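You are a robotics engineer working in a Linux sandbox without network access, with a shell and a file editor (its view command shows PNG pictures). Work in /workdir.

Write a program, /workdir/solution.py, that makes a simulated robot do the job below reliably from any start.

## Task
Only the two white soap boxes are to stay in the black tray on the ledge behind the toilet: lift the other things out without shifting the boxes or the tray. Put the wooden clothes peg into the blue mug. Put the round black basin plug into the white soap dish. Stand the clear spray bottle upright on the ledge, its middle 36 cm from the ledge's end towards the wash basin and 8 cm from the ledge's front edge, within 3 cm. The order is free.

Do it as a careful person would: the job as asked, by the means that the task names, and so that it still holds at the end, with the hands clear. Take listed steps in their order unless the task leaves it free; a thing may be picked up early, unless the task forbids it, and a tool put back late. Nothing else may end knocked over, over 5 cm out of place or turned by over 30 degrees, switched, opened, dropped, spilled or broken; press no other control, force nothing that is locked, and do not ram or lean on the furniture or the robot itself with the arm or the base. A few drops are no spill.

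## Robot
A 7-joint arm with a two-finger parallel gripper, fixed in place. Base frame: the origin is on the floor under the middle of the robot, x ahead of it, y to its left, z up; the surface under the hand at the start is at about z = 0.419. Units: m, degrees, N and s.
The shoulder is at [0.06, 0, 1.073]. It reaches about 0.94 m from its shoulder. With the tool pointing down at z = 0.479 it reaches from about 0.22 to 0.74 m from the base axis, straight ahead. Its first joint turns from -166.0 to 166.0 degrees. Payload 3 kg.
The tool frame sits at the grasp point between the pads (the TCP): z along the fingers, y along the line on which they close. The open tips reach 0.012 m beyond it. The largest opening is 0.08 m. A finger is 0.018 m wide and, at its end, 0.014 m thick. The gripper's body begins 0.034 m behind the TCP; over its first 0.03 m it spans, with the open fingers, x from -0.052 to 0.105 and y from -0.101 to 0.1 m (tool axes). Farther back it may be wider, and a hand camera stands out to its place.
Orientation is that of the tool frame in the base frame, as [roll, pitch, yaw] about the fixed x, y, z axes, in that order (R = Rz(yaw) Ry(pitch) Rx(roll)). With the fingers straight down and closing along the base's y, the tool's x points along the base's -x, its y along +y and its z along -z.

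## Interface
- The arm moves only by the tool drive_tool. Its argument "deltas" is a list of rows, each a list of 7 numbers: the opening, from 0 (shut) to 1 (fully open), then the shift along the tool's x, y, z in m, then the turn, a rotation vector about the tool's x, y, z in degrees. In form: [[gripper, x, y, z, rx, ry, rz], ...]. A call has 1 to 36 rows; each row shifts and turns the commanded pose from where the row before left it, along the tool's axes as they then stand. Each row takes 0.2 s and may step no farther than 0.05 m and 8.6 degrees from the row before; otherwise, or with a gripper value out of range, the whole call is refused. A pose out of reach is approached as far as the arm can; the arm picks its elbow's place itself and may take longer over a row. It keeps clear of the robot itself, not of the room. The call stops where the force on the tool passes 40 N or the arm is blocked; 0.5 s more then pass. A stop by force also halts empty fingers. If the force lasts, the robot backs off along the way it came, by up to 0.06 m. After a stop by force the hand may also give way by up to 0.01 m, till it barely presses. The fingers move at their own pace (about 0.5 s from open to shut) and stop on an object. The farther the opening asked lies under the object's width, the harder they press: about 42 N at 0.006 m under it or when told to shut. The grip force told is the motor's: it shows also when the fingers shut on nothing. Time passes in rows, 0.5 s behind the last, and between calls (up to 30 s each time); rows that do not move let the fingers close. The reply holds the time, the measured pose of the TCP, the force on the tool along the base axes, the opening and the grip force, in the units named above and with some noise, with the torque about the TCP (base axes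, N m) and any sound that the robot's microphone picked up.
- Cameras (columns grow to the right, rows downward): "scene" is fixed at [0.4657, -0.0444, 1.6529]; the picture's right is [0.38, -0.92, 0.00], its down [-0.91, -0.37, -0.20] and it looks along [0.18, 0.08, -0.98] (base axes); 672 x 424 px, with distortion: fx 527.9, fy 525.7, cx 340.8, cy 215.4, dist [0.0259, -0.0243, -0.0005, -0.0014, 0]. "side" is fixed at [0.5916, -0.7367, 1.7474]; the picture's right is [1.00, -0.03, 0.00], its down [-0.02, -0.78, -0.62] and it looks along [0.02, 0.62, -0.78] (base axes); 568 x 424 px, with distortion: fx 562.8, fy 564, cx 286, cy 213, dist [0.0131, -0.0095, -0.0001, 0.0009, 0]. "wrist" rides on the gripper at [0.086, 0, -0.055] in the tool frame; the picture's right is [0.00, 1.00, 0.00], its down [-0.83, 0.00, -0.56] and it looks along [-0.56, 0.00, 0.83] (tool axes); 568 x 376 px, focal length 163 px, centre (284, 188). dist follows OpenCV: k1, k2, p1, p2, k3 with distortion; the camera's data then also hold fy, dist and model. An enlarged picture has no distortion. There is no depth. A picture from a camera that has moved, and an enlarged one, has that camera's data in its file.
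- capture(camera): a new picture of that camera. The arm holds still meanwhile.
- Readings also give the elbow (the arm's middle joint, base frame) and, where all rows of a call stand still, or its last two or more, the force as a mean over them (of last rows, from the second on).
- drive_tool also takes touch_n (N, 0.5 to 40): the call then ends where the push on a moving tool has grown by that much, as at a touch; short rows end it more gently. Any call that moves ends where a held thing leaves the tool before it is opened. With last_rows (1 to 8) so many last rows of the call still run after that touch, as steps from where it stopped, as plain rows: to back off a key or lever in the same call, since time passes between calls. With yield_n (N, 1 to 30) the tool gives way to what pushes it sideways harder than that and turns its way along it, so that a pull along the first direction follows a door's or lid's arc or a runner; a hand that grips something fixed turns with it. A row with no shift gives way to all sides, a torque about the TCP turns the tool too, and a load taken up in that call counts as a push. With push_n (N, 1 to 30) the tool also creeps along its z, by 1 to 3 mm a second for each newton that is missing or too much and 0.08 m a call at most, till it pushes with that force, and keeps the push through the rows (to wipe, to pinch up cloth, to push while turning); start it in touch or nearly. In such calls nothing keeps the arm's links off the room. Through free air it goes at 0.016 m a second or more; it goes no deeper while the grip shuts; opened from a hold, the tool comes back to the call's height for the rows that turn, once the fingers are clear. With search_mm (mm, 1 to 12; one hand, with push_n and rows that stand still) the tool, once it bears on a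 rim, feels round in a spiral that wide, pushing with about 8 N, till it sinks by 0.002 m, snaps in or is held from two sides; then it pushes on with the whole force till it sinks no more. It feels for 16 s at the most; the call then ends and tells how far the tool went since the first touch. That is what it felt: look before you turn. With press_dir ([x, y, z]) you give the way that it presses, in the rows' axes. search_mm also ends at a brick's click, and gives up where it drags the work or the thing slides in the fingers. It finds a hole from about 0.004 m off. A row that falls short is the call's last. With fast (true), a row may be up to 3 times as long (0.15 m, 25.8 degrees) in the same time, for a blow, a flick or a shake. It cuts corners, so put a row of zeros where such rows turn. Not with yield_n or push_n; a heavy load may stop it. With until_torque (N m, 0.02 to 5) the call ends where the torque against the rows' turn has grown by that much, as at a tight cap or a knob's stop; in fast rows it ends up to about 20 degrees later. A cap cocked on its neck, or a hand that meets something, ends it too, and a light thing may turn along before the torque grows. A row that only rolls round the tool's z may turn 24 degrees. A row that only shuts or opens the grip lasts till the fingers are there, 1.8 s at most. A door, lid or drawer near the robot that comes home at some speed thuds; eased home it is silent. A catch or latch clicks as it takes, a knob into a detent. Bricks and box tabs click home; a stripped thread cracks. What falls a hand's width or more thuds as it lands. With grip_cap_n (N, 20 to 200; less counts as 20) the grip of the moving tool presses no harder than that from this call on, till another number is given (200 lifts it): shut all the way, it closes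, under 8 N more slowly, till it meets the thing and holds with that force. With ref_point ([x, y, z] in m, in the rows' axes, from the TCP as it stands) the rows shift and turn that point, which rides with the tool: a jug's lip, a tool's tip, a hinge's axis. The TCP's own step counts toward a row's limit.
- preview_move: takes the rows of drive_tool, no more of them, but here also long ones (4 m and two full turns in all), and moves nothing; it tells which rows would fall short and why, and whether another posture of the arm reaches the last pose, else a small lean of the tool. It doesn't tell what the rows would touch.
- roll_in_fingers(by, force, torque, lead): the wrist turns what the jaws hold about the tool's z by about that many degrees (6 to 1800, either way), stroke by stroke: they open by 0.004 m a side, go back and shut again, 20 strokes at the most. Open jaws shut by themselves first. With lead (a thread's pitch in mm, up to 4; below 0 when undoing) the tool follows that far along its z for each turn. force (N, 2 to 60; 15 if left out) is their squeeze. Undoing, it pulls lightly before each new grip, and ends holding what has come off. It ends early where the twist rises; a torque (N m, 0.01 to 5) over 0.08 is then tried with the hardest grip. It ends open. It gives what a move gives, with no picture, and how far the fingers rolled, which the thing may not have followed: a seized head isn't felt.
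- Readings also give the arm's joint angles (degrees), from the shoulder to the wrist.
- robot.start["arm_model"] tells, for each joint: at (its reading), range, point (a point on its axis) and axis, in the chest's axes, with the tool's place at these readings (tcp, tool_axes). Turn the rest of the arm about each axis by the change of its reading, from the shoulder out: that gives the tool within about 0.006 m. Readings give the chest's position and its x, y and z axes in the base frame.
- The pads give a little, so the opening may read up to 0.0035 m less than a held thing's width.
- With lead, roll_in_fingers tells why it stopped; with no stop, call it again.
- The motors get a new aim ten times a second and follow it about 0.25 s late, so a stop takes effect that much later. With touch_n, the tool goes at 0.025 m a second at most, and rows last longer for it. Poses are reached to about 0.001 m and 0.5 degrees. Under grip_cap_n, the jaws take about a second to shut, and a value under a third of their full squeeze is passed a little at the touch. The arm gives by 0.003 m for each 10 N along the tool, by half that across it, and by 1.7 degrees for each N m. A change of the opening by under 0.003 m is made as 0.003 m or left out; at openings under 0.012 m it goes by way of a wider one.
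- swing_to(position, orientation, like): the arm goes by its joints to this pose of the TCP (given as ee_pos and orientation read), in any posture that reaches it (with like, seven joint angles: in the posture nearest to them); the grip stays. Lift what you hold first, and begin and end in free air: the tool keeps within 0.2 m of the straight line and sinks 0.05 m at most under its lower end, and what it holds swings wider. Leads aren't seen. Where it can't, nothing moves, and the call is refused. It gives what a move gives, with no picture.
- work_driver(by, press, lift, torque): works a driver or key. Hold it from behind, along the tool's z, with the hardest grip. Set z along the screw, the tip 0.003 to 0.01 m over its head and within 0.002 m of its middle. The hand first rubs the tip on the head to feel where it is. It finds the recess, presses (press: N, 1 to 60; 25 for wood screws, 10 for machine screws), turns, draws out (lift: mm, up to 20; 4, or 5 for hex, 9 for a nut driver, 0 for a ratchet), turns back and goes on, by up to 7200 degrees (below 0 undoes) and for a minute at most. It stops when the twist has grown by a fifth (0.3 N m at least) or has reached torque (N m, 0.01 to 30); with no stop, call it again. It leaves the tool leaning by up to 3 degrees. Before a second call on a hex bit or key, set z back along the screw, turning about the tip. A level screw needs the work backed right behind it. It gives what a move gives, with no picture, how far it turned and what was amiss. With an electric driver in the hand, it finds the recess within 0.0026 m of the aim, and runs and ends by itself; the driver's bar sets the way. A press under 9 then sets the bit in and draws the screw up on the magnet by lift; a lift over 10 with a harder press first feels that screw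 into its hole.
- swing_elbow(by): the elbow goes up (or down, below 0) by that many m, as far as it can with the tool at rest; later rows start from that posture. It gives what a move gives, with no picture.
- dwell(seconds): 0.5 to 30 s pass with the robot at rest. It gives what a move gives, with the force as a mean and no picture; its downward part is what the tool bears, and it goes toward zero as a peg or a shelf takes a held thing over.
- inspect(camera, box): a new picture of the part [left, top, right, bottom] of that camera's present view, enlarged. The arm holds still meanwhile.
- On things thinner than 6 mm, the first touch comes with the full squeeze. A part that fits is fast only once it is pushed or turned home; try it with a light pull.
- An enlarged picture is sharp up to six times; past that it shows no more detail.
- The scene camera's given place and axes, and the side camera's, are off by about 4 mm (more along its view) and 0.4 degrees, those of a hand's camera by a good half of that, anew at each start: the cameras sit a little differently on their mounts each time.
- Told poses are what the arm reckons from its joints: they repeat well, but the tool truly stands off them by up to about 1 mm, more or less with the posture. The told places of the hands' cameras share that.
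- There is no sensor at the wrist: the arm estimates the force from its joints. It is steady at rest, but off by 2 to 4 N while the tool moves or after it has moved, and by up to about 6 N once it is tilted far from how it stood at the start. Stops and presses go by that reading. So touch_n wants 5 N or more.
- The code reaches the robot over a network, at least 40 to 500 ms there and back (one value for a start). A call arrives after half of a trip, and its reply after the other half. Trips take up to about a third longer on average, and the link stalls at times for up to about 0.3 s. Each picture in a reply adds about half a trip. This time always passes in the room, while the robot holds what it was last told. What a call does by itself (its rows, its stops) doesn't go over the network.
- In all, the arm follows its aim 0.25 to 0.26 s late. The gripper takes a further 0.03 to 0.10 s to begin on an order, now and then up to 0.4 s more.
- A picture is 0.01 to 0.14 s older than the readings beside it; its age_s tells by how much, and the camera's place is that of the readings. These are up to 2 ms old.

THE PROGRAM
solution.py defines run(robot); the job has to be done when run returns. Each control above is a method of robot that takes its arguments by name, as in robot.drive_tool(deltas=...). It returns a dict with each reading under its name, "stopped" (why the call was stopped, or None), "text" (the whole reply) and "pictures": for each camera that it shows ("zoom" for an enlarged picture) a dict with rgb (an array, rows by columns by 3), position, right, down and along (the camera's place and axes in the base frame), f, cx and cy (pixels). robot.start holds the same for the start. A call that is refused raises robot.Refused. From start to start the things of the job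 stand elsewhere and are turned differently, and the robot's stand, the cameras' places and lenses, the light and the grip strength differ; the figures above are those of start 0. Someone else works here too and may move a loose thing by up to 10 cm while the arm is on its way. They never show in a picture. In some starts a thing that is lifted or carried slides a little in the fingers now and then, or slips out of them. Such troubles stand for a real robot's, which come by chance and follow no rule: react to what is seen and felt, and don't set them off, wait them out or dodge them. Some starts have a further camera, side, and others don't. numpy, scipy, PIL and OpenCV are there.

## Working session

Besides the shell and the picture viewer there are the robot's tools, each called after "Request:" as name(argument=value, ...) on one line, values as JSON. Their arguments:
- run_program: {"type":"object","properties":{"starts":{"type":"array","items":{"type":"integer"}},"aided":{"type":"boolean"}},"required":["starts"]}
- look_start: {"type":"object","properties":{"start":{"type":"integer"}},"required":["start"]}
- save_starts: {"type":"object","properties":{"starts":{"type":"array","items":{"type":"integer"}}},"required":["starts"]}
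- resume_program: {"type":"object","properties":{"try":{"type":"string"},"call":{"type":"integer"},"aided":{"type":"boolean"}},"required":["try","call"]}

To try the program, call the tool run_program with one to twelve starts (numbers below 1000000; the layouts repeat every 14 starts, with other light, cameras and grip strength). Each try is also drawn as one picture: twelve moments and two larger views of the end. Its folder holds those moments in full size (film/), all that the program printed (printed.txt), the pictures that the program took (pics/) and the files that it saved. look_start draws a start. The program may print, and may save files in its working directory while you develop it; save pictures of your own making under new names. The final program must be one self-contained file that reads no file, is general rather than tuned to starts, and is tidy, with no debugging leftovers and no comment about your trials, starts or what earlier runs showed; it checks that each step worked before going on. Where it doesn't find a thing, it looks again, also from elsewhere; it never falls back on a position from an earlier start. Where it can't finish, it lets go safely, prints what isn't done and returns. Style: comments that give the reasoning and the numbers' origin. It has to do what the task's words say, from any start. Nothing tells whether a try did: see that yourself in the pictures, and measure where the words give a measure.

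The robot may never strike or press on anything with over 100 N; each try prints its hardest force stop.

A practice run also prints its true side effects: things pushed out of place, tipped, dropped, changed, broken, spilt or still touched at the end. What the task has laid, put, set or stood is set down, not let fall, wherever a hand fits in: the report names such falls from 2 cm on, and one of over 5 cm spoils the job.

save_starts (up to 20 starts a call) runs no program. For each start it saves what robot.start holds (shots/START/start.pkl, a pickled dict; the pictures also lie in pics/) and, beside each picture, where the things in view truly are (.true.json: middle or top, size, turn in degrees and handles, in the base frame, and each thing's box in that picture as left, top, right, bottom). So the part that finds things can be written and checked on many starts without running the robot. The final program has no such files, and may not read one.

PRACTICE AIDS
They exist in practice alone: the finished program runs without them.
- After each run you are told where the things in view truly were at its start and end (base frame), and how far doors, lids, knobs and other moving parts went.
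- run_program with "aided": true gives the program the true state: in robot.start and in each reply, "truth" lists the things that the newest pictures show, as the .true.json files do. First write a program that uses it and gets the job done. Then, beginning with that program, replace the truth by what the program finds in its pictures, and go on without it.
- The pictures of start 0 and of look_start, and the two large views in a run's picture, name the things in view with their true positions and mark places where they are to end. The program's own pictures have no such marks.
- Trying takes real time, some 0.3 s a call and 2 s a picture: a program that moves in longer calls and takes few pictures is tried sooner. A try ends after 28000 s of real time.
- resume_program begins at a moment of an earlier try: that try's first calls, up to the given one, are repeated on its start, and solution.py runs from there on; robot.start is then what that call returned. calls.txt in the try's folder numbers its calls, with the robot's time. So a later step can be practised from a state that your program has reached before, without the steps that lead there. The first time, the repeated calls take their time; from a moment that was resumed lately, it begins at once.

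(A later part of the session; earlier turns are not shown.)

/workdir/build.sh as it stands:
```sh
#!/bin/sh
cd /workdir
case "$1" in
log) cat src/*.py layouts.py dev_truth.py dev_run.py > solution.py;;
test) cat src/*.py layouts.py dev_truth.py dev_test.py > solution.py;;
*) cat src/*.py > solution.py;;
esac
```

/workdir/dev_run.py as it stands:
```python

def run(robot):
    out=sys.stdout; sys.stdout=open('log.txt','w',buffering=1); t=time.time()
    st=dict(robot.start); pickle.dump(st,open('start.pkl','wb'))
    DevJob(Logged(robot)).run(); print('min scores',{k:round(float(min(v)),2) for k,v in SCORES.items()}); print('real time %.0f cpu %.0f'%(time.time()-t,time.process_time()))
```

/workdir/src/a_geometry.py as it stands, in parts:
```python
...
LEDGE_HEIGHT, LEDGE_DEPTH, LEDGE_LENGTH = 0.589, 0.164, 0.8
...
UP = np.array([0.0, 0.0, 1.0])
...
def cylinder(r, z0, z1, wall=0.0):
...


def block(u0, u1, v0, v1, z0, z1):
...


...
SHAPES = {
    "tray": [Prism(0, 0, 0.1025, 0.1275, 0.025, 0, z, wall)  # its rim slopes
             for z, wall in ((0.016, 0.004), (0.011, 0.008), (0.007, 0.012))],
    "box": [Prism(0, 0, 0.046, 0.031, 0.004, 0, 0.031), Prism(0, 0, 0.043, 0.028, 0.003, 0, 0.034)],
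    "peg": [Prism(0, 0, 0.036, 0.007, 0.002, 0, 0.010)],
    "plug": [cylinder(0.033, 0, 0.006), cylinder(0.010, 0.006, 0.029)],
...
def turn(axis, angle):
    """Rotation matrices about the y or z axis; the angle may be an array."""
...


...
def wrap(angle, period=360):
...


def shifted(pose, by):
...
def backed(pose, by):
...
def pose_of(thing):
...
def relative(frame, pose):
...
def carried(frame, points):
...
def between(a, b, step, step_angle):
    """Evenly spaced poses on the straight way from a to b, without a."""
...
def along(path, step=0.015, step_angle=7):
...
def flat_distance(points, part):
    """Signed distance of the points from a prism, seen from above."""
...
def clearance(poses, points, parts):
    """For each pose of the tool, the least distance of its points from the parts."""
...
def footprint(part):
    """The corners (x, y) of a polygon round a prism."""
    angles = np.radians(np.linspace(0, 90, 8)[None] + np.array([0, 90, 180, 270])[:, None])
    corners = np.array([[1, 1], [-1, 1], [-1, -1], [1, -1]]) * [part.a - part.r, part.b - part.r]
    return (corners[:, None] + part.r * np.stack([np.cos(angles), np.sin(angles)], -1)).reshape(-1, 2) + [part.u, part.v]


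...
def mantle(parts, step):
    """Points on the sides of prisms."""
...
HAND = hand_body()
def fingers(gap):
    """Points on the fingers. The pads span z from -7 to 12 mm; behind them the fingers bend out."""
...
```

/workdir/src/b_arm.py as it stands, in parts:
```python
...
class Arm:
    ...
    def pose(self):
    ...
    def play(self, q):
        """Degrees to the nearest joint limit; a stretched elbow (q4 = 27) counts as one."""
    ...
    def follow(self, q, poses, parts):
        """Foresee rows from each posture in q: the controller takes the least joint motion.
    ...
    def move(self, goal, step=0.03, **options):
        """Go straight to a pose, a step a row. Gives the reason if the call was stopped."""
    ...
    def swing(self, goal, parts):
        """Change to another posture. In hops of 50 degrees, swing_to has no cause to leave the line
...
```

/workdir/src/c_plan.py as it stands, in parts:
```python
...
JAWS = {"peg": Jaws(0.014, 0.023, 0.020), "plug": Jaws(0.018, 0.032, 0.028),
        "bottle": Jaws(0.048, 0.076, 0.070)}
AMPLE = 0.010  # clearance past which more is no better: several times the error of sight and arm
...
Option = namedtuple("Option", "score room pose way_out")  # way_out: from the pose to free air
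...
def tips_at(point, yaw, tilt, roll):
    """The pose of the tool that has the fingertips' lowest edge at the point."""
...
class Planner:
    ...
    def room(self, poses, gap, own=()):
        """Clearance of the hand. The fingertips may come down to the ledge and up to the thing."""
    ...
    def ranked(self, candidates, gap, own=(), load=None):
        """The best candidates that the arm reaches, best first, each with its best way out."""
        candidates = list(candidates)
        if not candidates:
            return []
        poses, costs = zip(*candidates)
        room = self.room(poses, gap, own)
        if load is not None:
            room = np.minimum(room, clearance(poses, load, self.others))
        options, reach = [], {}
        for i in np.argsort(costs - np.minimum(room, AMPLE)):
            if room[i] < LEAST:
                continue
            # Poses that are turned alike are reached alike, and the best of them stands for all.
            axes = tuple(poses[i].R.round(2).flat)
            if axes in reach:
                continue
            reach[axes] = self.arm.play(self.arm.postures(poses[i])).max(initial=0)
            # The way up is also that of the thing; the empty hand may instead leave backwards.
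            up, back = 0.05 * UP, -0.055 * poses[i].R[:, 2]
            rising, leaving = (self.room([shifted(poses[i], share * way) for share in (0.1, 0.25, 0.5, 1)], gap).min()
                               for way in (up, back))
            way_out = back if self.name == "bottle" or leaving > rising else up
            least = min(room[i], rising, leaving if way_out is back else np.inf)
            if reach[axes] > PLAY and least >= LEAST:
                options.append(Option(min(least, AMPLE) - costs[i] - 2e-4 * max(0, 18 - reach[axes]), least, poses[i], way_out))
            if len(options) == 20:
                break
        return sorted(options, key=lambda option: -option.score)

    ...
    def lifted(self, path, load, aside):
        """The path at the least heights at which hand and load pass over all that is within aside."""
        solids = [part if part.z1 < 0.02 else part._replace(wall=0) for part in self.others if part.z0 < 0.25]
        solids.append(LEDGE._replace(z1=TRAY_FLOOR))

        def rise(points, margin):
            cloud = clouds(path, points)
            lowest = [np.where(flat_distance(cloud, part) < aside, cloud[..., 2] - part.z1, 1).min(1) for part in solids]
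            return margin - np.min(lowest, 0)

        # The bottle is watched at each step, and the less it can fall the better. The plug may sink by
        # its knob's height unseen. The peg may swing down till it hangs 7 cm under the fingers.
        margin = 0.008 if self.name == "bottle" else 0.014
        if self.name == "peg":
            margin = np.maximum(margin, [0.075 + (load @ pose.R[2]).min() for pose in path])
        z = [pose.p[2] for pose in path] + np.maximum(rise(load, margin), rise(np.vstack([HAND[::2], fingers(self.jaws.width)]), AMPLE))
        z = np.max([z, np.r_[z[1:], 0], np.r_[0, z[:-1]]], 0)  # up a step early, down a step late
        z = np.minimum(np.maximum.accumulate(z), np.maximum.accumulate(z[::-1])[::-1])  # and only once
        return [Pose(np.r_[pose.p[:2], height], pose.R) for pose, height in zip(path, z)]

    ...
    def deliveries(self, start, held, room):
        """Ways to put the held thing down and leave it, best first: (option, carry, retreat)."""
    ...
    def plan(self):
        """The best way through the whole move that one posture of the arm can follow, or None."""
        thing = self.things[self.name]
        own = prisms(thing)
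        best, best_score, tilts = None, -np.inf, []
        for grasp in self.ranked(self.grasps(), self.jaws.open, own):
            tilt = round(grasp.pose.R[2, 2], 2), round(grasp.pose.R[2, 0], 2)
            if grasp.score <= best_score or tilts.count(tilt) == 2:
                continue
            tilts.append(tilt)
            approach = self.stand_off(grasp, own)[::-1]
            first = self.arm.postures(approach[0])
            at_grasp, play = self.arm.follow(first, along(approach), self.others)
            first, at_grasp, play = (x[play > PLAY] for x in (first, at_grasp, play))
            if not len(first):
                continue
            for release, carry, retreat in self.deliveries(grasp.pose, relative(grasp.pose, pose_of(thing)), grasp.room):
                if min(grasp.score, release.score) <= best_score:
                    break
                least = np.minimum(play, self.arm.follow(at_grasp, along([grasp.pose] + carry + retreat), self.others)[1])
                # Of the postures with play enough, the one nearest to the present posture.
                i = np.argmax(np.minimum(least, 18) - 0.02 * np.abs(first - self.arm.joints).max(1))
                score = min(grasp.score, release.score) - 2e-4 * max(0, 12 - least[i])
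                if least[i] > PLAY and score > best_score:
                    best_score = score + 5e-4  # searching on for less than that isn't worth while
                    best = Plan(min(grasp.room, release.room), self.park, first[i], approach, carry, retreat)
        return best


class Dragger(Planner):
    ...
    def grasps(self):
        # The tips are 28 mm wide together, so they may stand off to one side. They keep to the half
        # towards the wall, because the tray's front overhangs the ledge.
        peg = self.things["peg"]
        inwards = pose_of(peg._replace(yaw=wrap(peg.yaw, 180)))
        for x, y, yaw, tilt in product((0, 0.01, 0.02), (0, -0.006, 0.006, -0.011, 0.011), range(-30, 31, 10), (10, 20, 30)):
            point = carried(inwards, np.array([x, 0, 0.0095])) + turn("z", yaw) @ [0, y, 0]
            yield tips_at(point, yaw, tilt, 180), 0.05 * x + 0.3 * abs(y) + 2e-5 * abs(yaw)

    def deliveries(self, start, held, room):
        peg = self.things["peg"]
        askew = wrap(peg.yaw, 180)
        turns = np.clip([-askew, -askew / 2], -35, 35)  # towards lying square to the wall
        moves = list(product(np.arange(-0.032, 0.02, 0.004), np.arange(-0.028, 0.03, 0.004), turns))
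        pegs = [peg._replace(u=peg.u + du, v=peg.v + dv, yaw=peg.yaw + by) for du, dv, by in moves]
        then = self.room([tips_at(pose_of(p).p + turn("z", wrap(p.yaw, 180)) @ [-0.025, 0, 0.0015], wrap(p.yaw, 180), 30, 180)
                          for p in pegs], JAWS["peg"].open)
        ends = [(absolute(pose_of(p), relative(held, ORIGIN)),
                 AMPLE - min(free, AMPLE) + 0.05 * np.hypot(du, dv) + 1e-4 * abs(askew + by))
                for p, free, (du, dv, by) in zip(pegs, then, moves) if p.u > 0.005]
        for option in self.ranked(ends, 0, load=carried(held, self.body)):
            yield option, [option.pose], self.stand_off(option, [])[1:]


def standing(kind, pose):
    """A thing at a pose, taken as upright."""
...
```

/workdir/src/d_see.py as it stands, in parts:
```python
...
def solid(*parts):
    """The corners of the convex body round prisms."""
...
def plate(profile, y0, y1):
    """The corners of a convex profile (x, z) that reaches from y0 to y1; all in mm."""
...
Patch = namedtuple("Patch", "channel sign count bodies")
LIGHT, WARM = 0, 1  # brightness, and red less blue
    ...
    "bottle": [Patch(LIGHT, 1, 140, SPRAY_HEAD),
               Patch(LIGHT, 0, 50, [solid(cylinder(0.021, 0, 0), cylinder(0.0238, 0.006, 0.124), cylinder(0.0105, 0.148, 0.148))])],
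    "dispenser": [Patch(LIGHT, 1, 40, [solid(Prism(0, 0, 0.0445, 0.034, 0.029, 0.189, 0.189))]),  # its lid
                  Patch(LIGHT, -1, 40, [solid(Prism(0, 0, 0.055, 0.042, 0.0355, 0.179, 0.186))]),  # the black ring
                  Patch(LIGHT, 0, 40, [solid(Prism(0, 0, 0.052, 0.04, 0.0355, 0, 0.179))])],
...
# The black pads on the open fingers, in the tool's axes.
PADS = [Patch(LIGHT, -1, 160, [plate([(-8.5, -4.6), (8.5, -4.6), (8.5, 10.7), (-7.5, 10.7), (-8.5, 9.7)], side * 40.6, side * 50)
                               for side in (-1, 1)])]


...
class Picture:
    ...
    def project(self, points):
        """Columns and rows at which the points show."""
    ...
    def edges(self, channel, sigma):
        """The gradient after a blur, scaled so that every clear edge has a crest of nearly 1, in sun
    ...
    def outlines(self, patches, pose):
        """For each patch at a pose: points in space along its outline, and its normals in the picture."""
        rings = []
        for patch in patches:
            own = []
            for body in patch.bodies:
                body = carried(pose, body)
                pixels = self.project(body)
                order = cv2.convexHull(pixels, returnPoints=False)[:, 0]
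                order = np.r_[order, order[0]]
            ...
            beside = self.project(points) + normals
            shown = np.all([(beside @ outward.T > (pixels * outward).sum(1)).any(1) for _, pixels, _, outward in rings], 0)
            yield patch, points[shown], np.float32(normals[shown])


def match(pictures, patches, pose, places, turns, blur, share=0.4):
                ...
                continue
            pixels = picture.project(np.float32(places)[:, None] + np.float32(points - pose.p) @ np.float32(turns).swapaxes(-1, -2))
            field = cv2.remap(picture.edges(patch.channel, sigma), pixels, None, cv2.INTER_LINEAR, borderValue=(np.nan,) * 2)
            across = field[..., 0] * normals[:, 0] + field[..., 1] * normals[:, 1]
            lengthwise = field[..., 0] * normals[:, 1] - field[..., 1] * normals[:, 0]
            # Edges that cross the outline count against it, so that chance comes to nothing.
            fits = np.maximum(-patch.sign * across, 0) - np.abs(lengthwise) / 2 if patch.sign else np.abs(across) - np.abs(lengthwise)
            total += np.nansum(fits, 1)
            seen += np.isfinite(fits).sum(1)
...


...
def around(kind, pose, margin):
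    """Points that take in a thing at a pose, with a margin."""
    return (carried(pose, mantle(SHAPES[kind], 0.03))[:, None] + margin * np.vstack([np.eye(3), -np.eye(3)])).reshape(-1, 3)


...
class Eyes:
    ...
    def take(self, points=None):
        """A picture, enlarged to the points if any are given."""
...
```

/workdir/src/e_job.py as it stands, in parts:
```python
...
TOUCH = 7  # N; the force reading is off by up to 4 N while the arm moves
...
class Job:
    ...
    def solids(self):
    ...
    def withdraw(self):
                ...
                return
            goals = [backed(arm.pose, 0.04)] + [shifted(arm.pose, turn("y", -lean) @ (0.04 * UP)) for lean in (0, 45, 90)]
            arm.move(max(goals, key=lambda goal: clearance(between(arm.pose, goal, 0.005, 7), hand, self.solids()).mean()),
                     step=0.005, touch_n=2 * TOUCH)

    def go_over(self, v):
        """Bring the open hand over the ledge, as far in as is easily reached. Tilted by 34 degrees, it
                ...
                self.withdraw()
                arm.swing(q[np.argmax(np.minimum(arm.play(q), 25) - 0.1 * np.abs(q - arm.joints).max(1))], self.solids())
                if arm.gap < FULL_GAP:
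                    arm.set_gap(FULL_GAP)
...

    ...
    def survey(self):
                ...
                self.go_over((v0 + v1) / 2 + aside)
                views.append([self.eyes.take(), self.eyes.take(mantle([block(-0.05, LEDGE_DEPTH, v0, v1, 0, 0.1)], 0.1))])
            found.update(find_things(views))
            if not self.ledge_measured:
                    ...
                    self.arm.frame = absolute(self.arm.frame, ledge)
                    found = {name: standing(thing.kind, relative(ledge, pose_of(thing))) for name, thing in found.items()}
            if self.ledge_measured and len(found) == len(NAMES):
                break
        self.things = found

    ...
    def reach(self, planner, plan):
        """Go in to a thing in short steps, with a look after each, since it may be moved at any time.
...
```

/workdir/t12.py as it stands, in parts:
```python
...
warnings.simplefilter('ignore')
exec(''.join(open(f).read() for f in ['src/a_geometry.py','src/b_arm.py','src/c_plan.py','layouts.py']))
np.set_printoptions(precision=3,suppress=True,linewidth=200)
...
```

```bash
cd /workdir && mkdir -p bak && cp src/*.py bak/ && python3 - <<'E'
def sub(p,*pairs):
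    s=open(p).read()
    for a,b in pairs:
        assert s.count(a)==1,(p,a,s.count(a))
        s=s.replace(a,b)
    open(p,'w').write(s)
sub('src/a_geometry.py',
('''    return (corners[:, None] + part.r * np.stack([np.cos(angles), np.sin(angles)], -1)).reshape(-1, 2) + [part.u, part.v]
''','''    arcs = part.r * np.stack([np.cos(angles), np.sin(angles)], -1)
    return (corners[:, None] + arcs).reshape(-1, 2) + [part.u, part.v]
'''))
sub('src/c_plan.py',
('''                options.append(Option(min(least, AMPLE) - costs[i] - 2e-4 * max(0, 18 - reach[axes]), least, poses[i], way_out))
''','''                score = min(least, AMPLE) - costs[i] - 2e-4 * max(0, 18 - reach[axes])
                options.append(Option(score, least, poses[i], way_out))
'''),
('''            lowest = [np.where(flat_distance(cloud, part) < aside, cloud[..., 2] - part.z1, 1).min(1) for part in solids]
''','''            lowest = [np.where(flat_distance(cloud, part) < aside, cloud[..., 2] - part.z1, 1).min(1)
                      for part in solids]
'''),
('''        z = [pose.p[2] for pose in path] + np.maximum(rise(load, margin), rise(np.vstack([HAND[::2], fingers(self.jaws.width)]), AMPLE))
''','''        hand = np.vstack([HAND[::2], fingers(self.jaws.width)])
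        z = [pose.p[2] for pose in path] + np.maximum(rise(load, margin), rise(hand, AMPLE))
'''),
('''            for release, carry, retreat in self.deliveries(grasp.pose, relative(grasp.pose, pose_of(thing)), grasp.room):
''','''            held = relative(grasp.pose, pose_of(thing))
            for release, carry, retreat in self.deliveries(grasp.pose, held, grasp.room):
'''),
('''                least = np.minimum(play, self.arm.follow(at_grasp, along([grasp.pose] + carry + retreat), self.others)[1])
''','''                _, play_after = self.arm.follow(at_grasp, along([grasp.pose] + carry + retreat), self.others)
                least = np.minimum(play, play_after)
'''),
('''        for x, y, yaw, tilt in product((0, 0.01, 0.02), (0, -0.006, 0.006, -0.011, 0.011), range(-30, 31, 10), (10, 20, 30)):
''','''        for x, y, yaw, tilt in product((0, 0.01, 0.02), (0, -0.006, 0.006, -0.011, 0.011),
                                       range(-30, 31, 10), (10, 20, 30)):
'''),
('''        then = self.room([tips_at(pose_of(p).p + turn("z", wrap(p.yaw, 180)) @ [-0.025, 0, 0.0015], wrap(p.yaw, 180), 30, 180)
                          for p in pegs], JAWS["peg"].open)
''','''        # Each end of the drag is rated by the room for a usual grasp there.
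        yaws = [wrap(p.yaw, 180) for p in pegs]
        then = self.room([tips_at(pose_of(p).p + turn("z", yaw) @ [-0.025, 0, 0.0015], yaw, 30, 180)
                          for p, yaw in zip(pegs, yaws)], JAWS["peg"].open)
'''))
sub('src/d_see.py',
('''               Patch(LIGHT, 0, 50, [solid(cylinder(0.021, 0, 0), cylinder(0.0238, 0.006, 0.124), cylinder(0.0105, 0.148, 0.148))])],
''','''               Patch(LIGHT, 0, 50, [solid(cylinder(0.021, 0, 0), cylinder(0.0238, 0.006, 0.124),
                                          cylinder(0.0105, 0.148, 0.148))])],
'''),
('''PADS = [Patch(LIGHT, -1, 160, [plate([(-8.5, -4.6), (8.5, -4.6), (8.5, 10.7), (-7.5, 10.7), (-8.5, 9.7)], side * 40.6, side * 50)
                               for side in (-1, 1)])]
''','''PAD_PROFILE = [(-8.5, -4.6), (8.5, -4.6), (8.5, 10.7), (-7.5, 10.7), (-8.5, 9.7)]
PADS = [Patch(LIGHT, -1, 160, [plate(PAD_PROFILE, side * 40.6, side * 50) for side in (-1, 1)])]
'''),
('''            shown = np.all([(beside @ outward.T > (pixels * outward).sum(1)).any(1) for _, pixels, _, outward in rings], 0)
''','''            shown = np.all([(beside @ outward.T > (pixels * outward).sum(1)).any(1)
                            for _, pixels, _, outward in rings], 0)
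'''),
('''            pixels = picture.project(np.float32(places)[:, None] + np.float32(points - pose.p) @ np.float32(turns).swapaxes(-1, -2))
            field = cv2.remap(picture.edges(patch.channel, sigma), pixels, None, cv2.INTER_LINEAR, borderValue=(np.nan,) * 2)
''','''            turned = np.float32(points - pose.p) @ np.float32(turns).swapaxes(-1, -2)
            pixels = picture.project(np.float32(places)[:, None] + turned)
            field = cv2.remap(picture.edges(patch.channel, sigma), pixels, None, cv2.INTER_LINEAR,
                              borderValue=(np.nan, np.nan))
'''),
('''            fits = np.maximum(-patch.sign * across, 0) - np.abs(lengthwise) / 2 if patch.sign else np.abs(across) - np.abs(lengthwise)
''','''            if patch.sign:
                fits = np.maximum(-patch.sign * across, 0) - np.abs(lengthwise) / 2
            else:
                fits = np.abs(across) - np.abs(lengthwise)
'''),
('''    return (carried(pose, mantle(SHAPES[kind], 0.03))[:, None] + margin * np.vstack([np.eye(3), -np.eye(3)])).reshape(-1, 3)
''','''    body = carried(pose, mantle(SHAPES[kind], 0.03))
    return (body[:, None] + margin * np.vstack([np.eye(3), -np.eye(3)])).reshape(-1, 3)
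'''))
sub('src/e_job.py',
('''            goals = [backed(arm.pose, 0.04)] + [shifted(arm.pose, turn("y", -lean) @ (0.04 * UP)) for lean in (0, 45, 90)]
            arm.move(max(goals, key=lambda goal: clearance(between(arm.pose, goal, 0.005, 7), hand, self.solids()).mean()),
                     step=0.005, touch_n=2 * TOUCH)
''','''            goals = [backed(arm.pose, 0.04)]
            goals += [shifted(arm.pose, turn("y", -lean) @ (0.04 * UP)) for lean in (0, 45, 90)]
            rooms = [clearance(between(arm.pose, goal, 0.005, 7), hand, self.solids()).mean() for goal in goals]
            arm.move(goals[np.argmax(rooms)], step=0.005, touch_n=2 * TOUCH)
'''),
('''                arm.swing(q[np.argmax(np.minimum(arm.play(q), 25) - 0.1 * np.abs(q - arm.joints).max(1))], self.solids())
''','''                ease = np.minimum(arm.play(q), 25) - 0.1 * np.abs(q - arm.joints).max(1)
                arm.swing(q[ease.argmax()], self.solids())
'''),
('''                views.append([self.eyes.take(), self.eyes.take(mantle([block(-0.05, LEDGE_DEPTH, v0, v1, 0, 0.1)], 0.1))])
''','''                stretch = mantle([block(-0.05, LEDGE_DEPTH, v0, v1, 0, 0.1)], 0.1)
                views.append([self.eyes.take(), self.eyes.take(stretch)])
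'''),
('''                    found = {name: standing(thing.kind, relative(ledge, pose_of(thing))) for name, thing in found.items()}
''','''                    found = {name: standing(thing.kind, relative(ledge, pose_of(thing)))
                             for name, thing in found.items()}
'''))
E
./build.sh; awk 'length>120{print FILENAME":"FNR": "length}' src/*.py; python3 -c "import solution"; (python3 t11.py 0 014 & python3 t11.py 1 014; wait) 2>&1 | tail; python3 t12.py 1 0 | cut -c1-400
```

```text
runs/019_start1/c225.pkl BAD Thing(kind='plug', u=np.float64(0.07136847439954294), v=np.float64(-0.28662159000414533), z=np.float64(0.0), yaw=np.float64(0.8802451663329838)) [Thing(kind='plug', u=np.float64(0.0686862915010152), v=np.float64(-0.28180909114099), z=-0.007000000000000006, yaw=0.0)]
runs/019_start1/c294.pkl BAD Thing(kind='plug', u=np.float64(0.07151900369452846), v=np.float64(-0.28651726790345816), z=np.float64(0.0), yaw=np.float64(1.3792493246939947)) [Thing(kind='plug', u=np.float64(0.0686862915010152), v=np.float64(-0.28180909114099), z=-0.007000000000000006, yaw=0.0)]
runs/019_start1/c324.pkl BAD Thing(kind='plug', u=np.float64(0.07073514324863414), v=np.float64(-0.28685093367928205), z=np.float64(0.0), yaw=np.float64(7.44060804008822)) [Thing(kind='plug', u=np.float64(0.0686862915010152), v=np.float64(-0.28180909114099), z=-0.007000000000000006, yaw=0.0)]
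runs/019_start1/c379.pkl BAD Thing(kind='plug', u=np.float64(0.07133716016382638), v=np.float64(-0.2859719045294862), z=np.float64(0.0), yaw=np.float64(3.590276211102953)) [Thing(kind='plug', u=np.float64(0.0686862915010152), v=np.float64(-0.28180909114099), z=-0.007000000000000006, yaw=0.0)]
runs/019_start1/c410.pkl BAD Thing(kind='plug', u=np.float64(0.07042284442655368), v=np.float64(-0.2873915820554866), z=np.float64(0.0), yaw=np.float64(2.432828001670896)) [Thing(kind='plug', u=np.float64(0.0686862915010152), v=np.float64(-0.28180909114099), z=-0.007000000000000006, yaw=0.0)]
runs/019_start1/c440.pkl BAD Thing(kind='plug', u=np.float64(0.07097378352741858), v=np.float64(-0.28699498086835207), z=np.float64(0.0), yaw=np.float64(0.8916090763376523)) [Thing(kind='plug', u=np.float64(0.0686862915010152), v=np.float64(-0.28180909114099), z=-0.007000000000000006, yaw=0.0)]
runs/019_start1/c474.pkl BAD Thing(kind='plug', u=np.float64(0.07082349615828475), v=np.float64(-0.2864439802340012), z=np.float64(0.0), yaw=np.float64(0.26943078856706654)) [Thing(kind='plug', u=np.float64(0.0686862915010152), v=np.float64(-0.28180909114099), z=-0.007000000000000006, yaw=0.0)]
runs/019_start1/c508.pkl BAD Thing(kind='plug', u=np.float64(0.07103068692698529), v=np.float64(-0.28702782576208613), z=np.float64(0.0), yaw=np.float64(-0.09588193812593913)) [Thing(kind='plug', u=np.float64(0.0686862915010152), v=np.float64(-0.28180909114099), z=-0.007000000000000006, yaw=0.0)]
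runs/019_start1/c542.pkl BAD Thing(kind='plug', u=np.float64(0.07080768872803506), v=np.float64(-0.28651213291816613), z=np.float64(0.0), yaw=np.float64(-3.6150751044863356)) [Thing(kind='plug', u=np.float64(0.0686862915010152), v=np.float64(-0.28180909114099), z=-0.007000000000000006, yaw=0.0)]
83 wood [0.88 0.88 0.9  0.9 ] empty 0.0 in mug [3.82 4.   4.31 6.77 7.23]
0 (16,-109,-3) drag 3.8->(12,-133,0) 7.5; (8,-153,-13) 5.0; (5,-149,-23) 6.7; (8,-153,8) 4.2; (15,-111,-8) drag 4.5->(11,-135,0) 6.5; (7,-151,7) 3.8; (46,-109,1) drag 3.1->(14,-129,0) 4.1; (10,-156,8) 2.7; (8,-153,8) 3.4; (15,-111,-8) drag 4.6->(11,-135,-0) 6.5; (6,-119,-8) 3.4; (12,-112,-8) drag 7.5->(12,-132,-0) 7.5
```

```bash
cd /workdir && ./build.sh && cp solution.py bak/final_v1.py && md5sum solution.py
```

```text
968e5f59ce7a019b339fcf295a227f7d  solution.py
```

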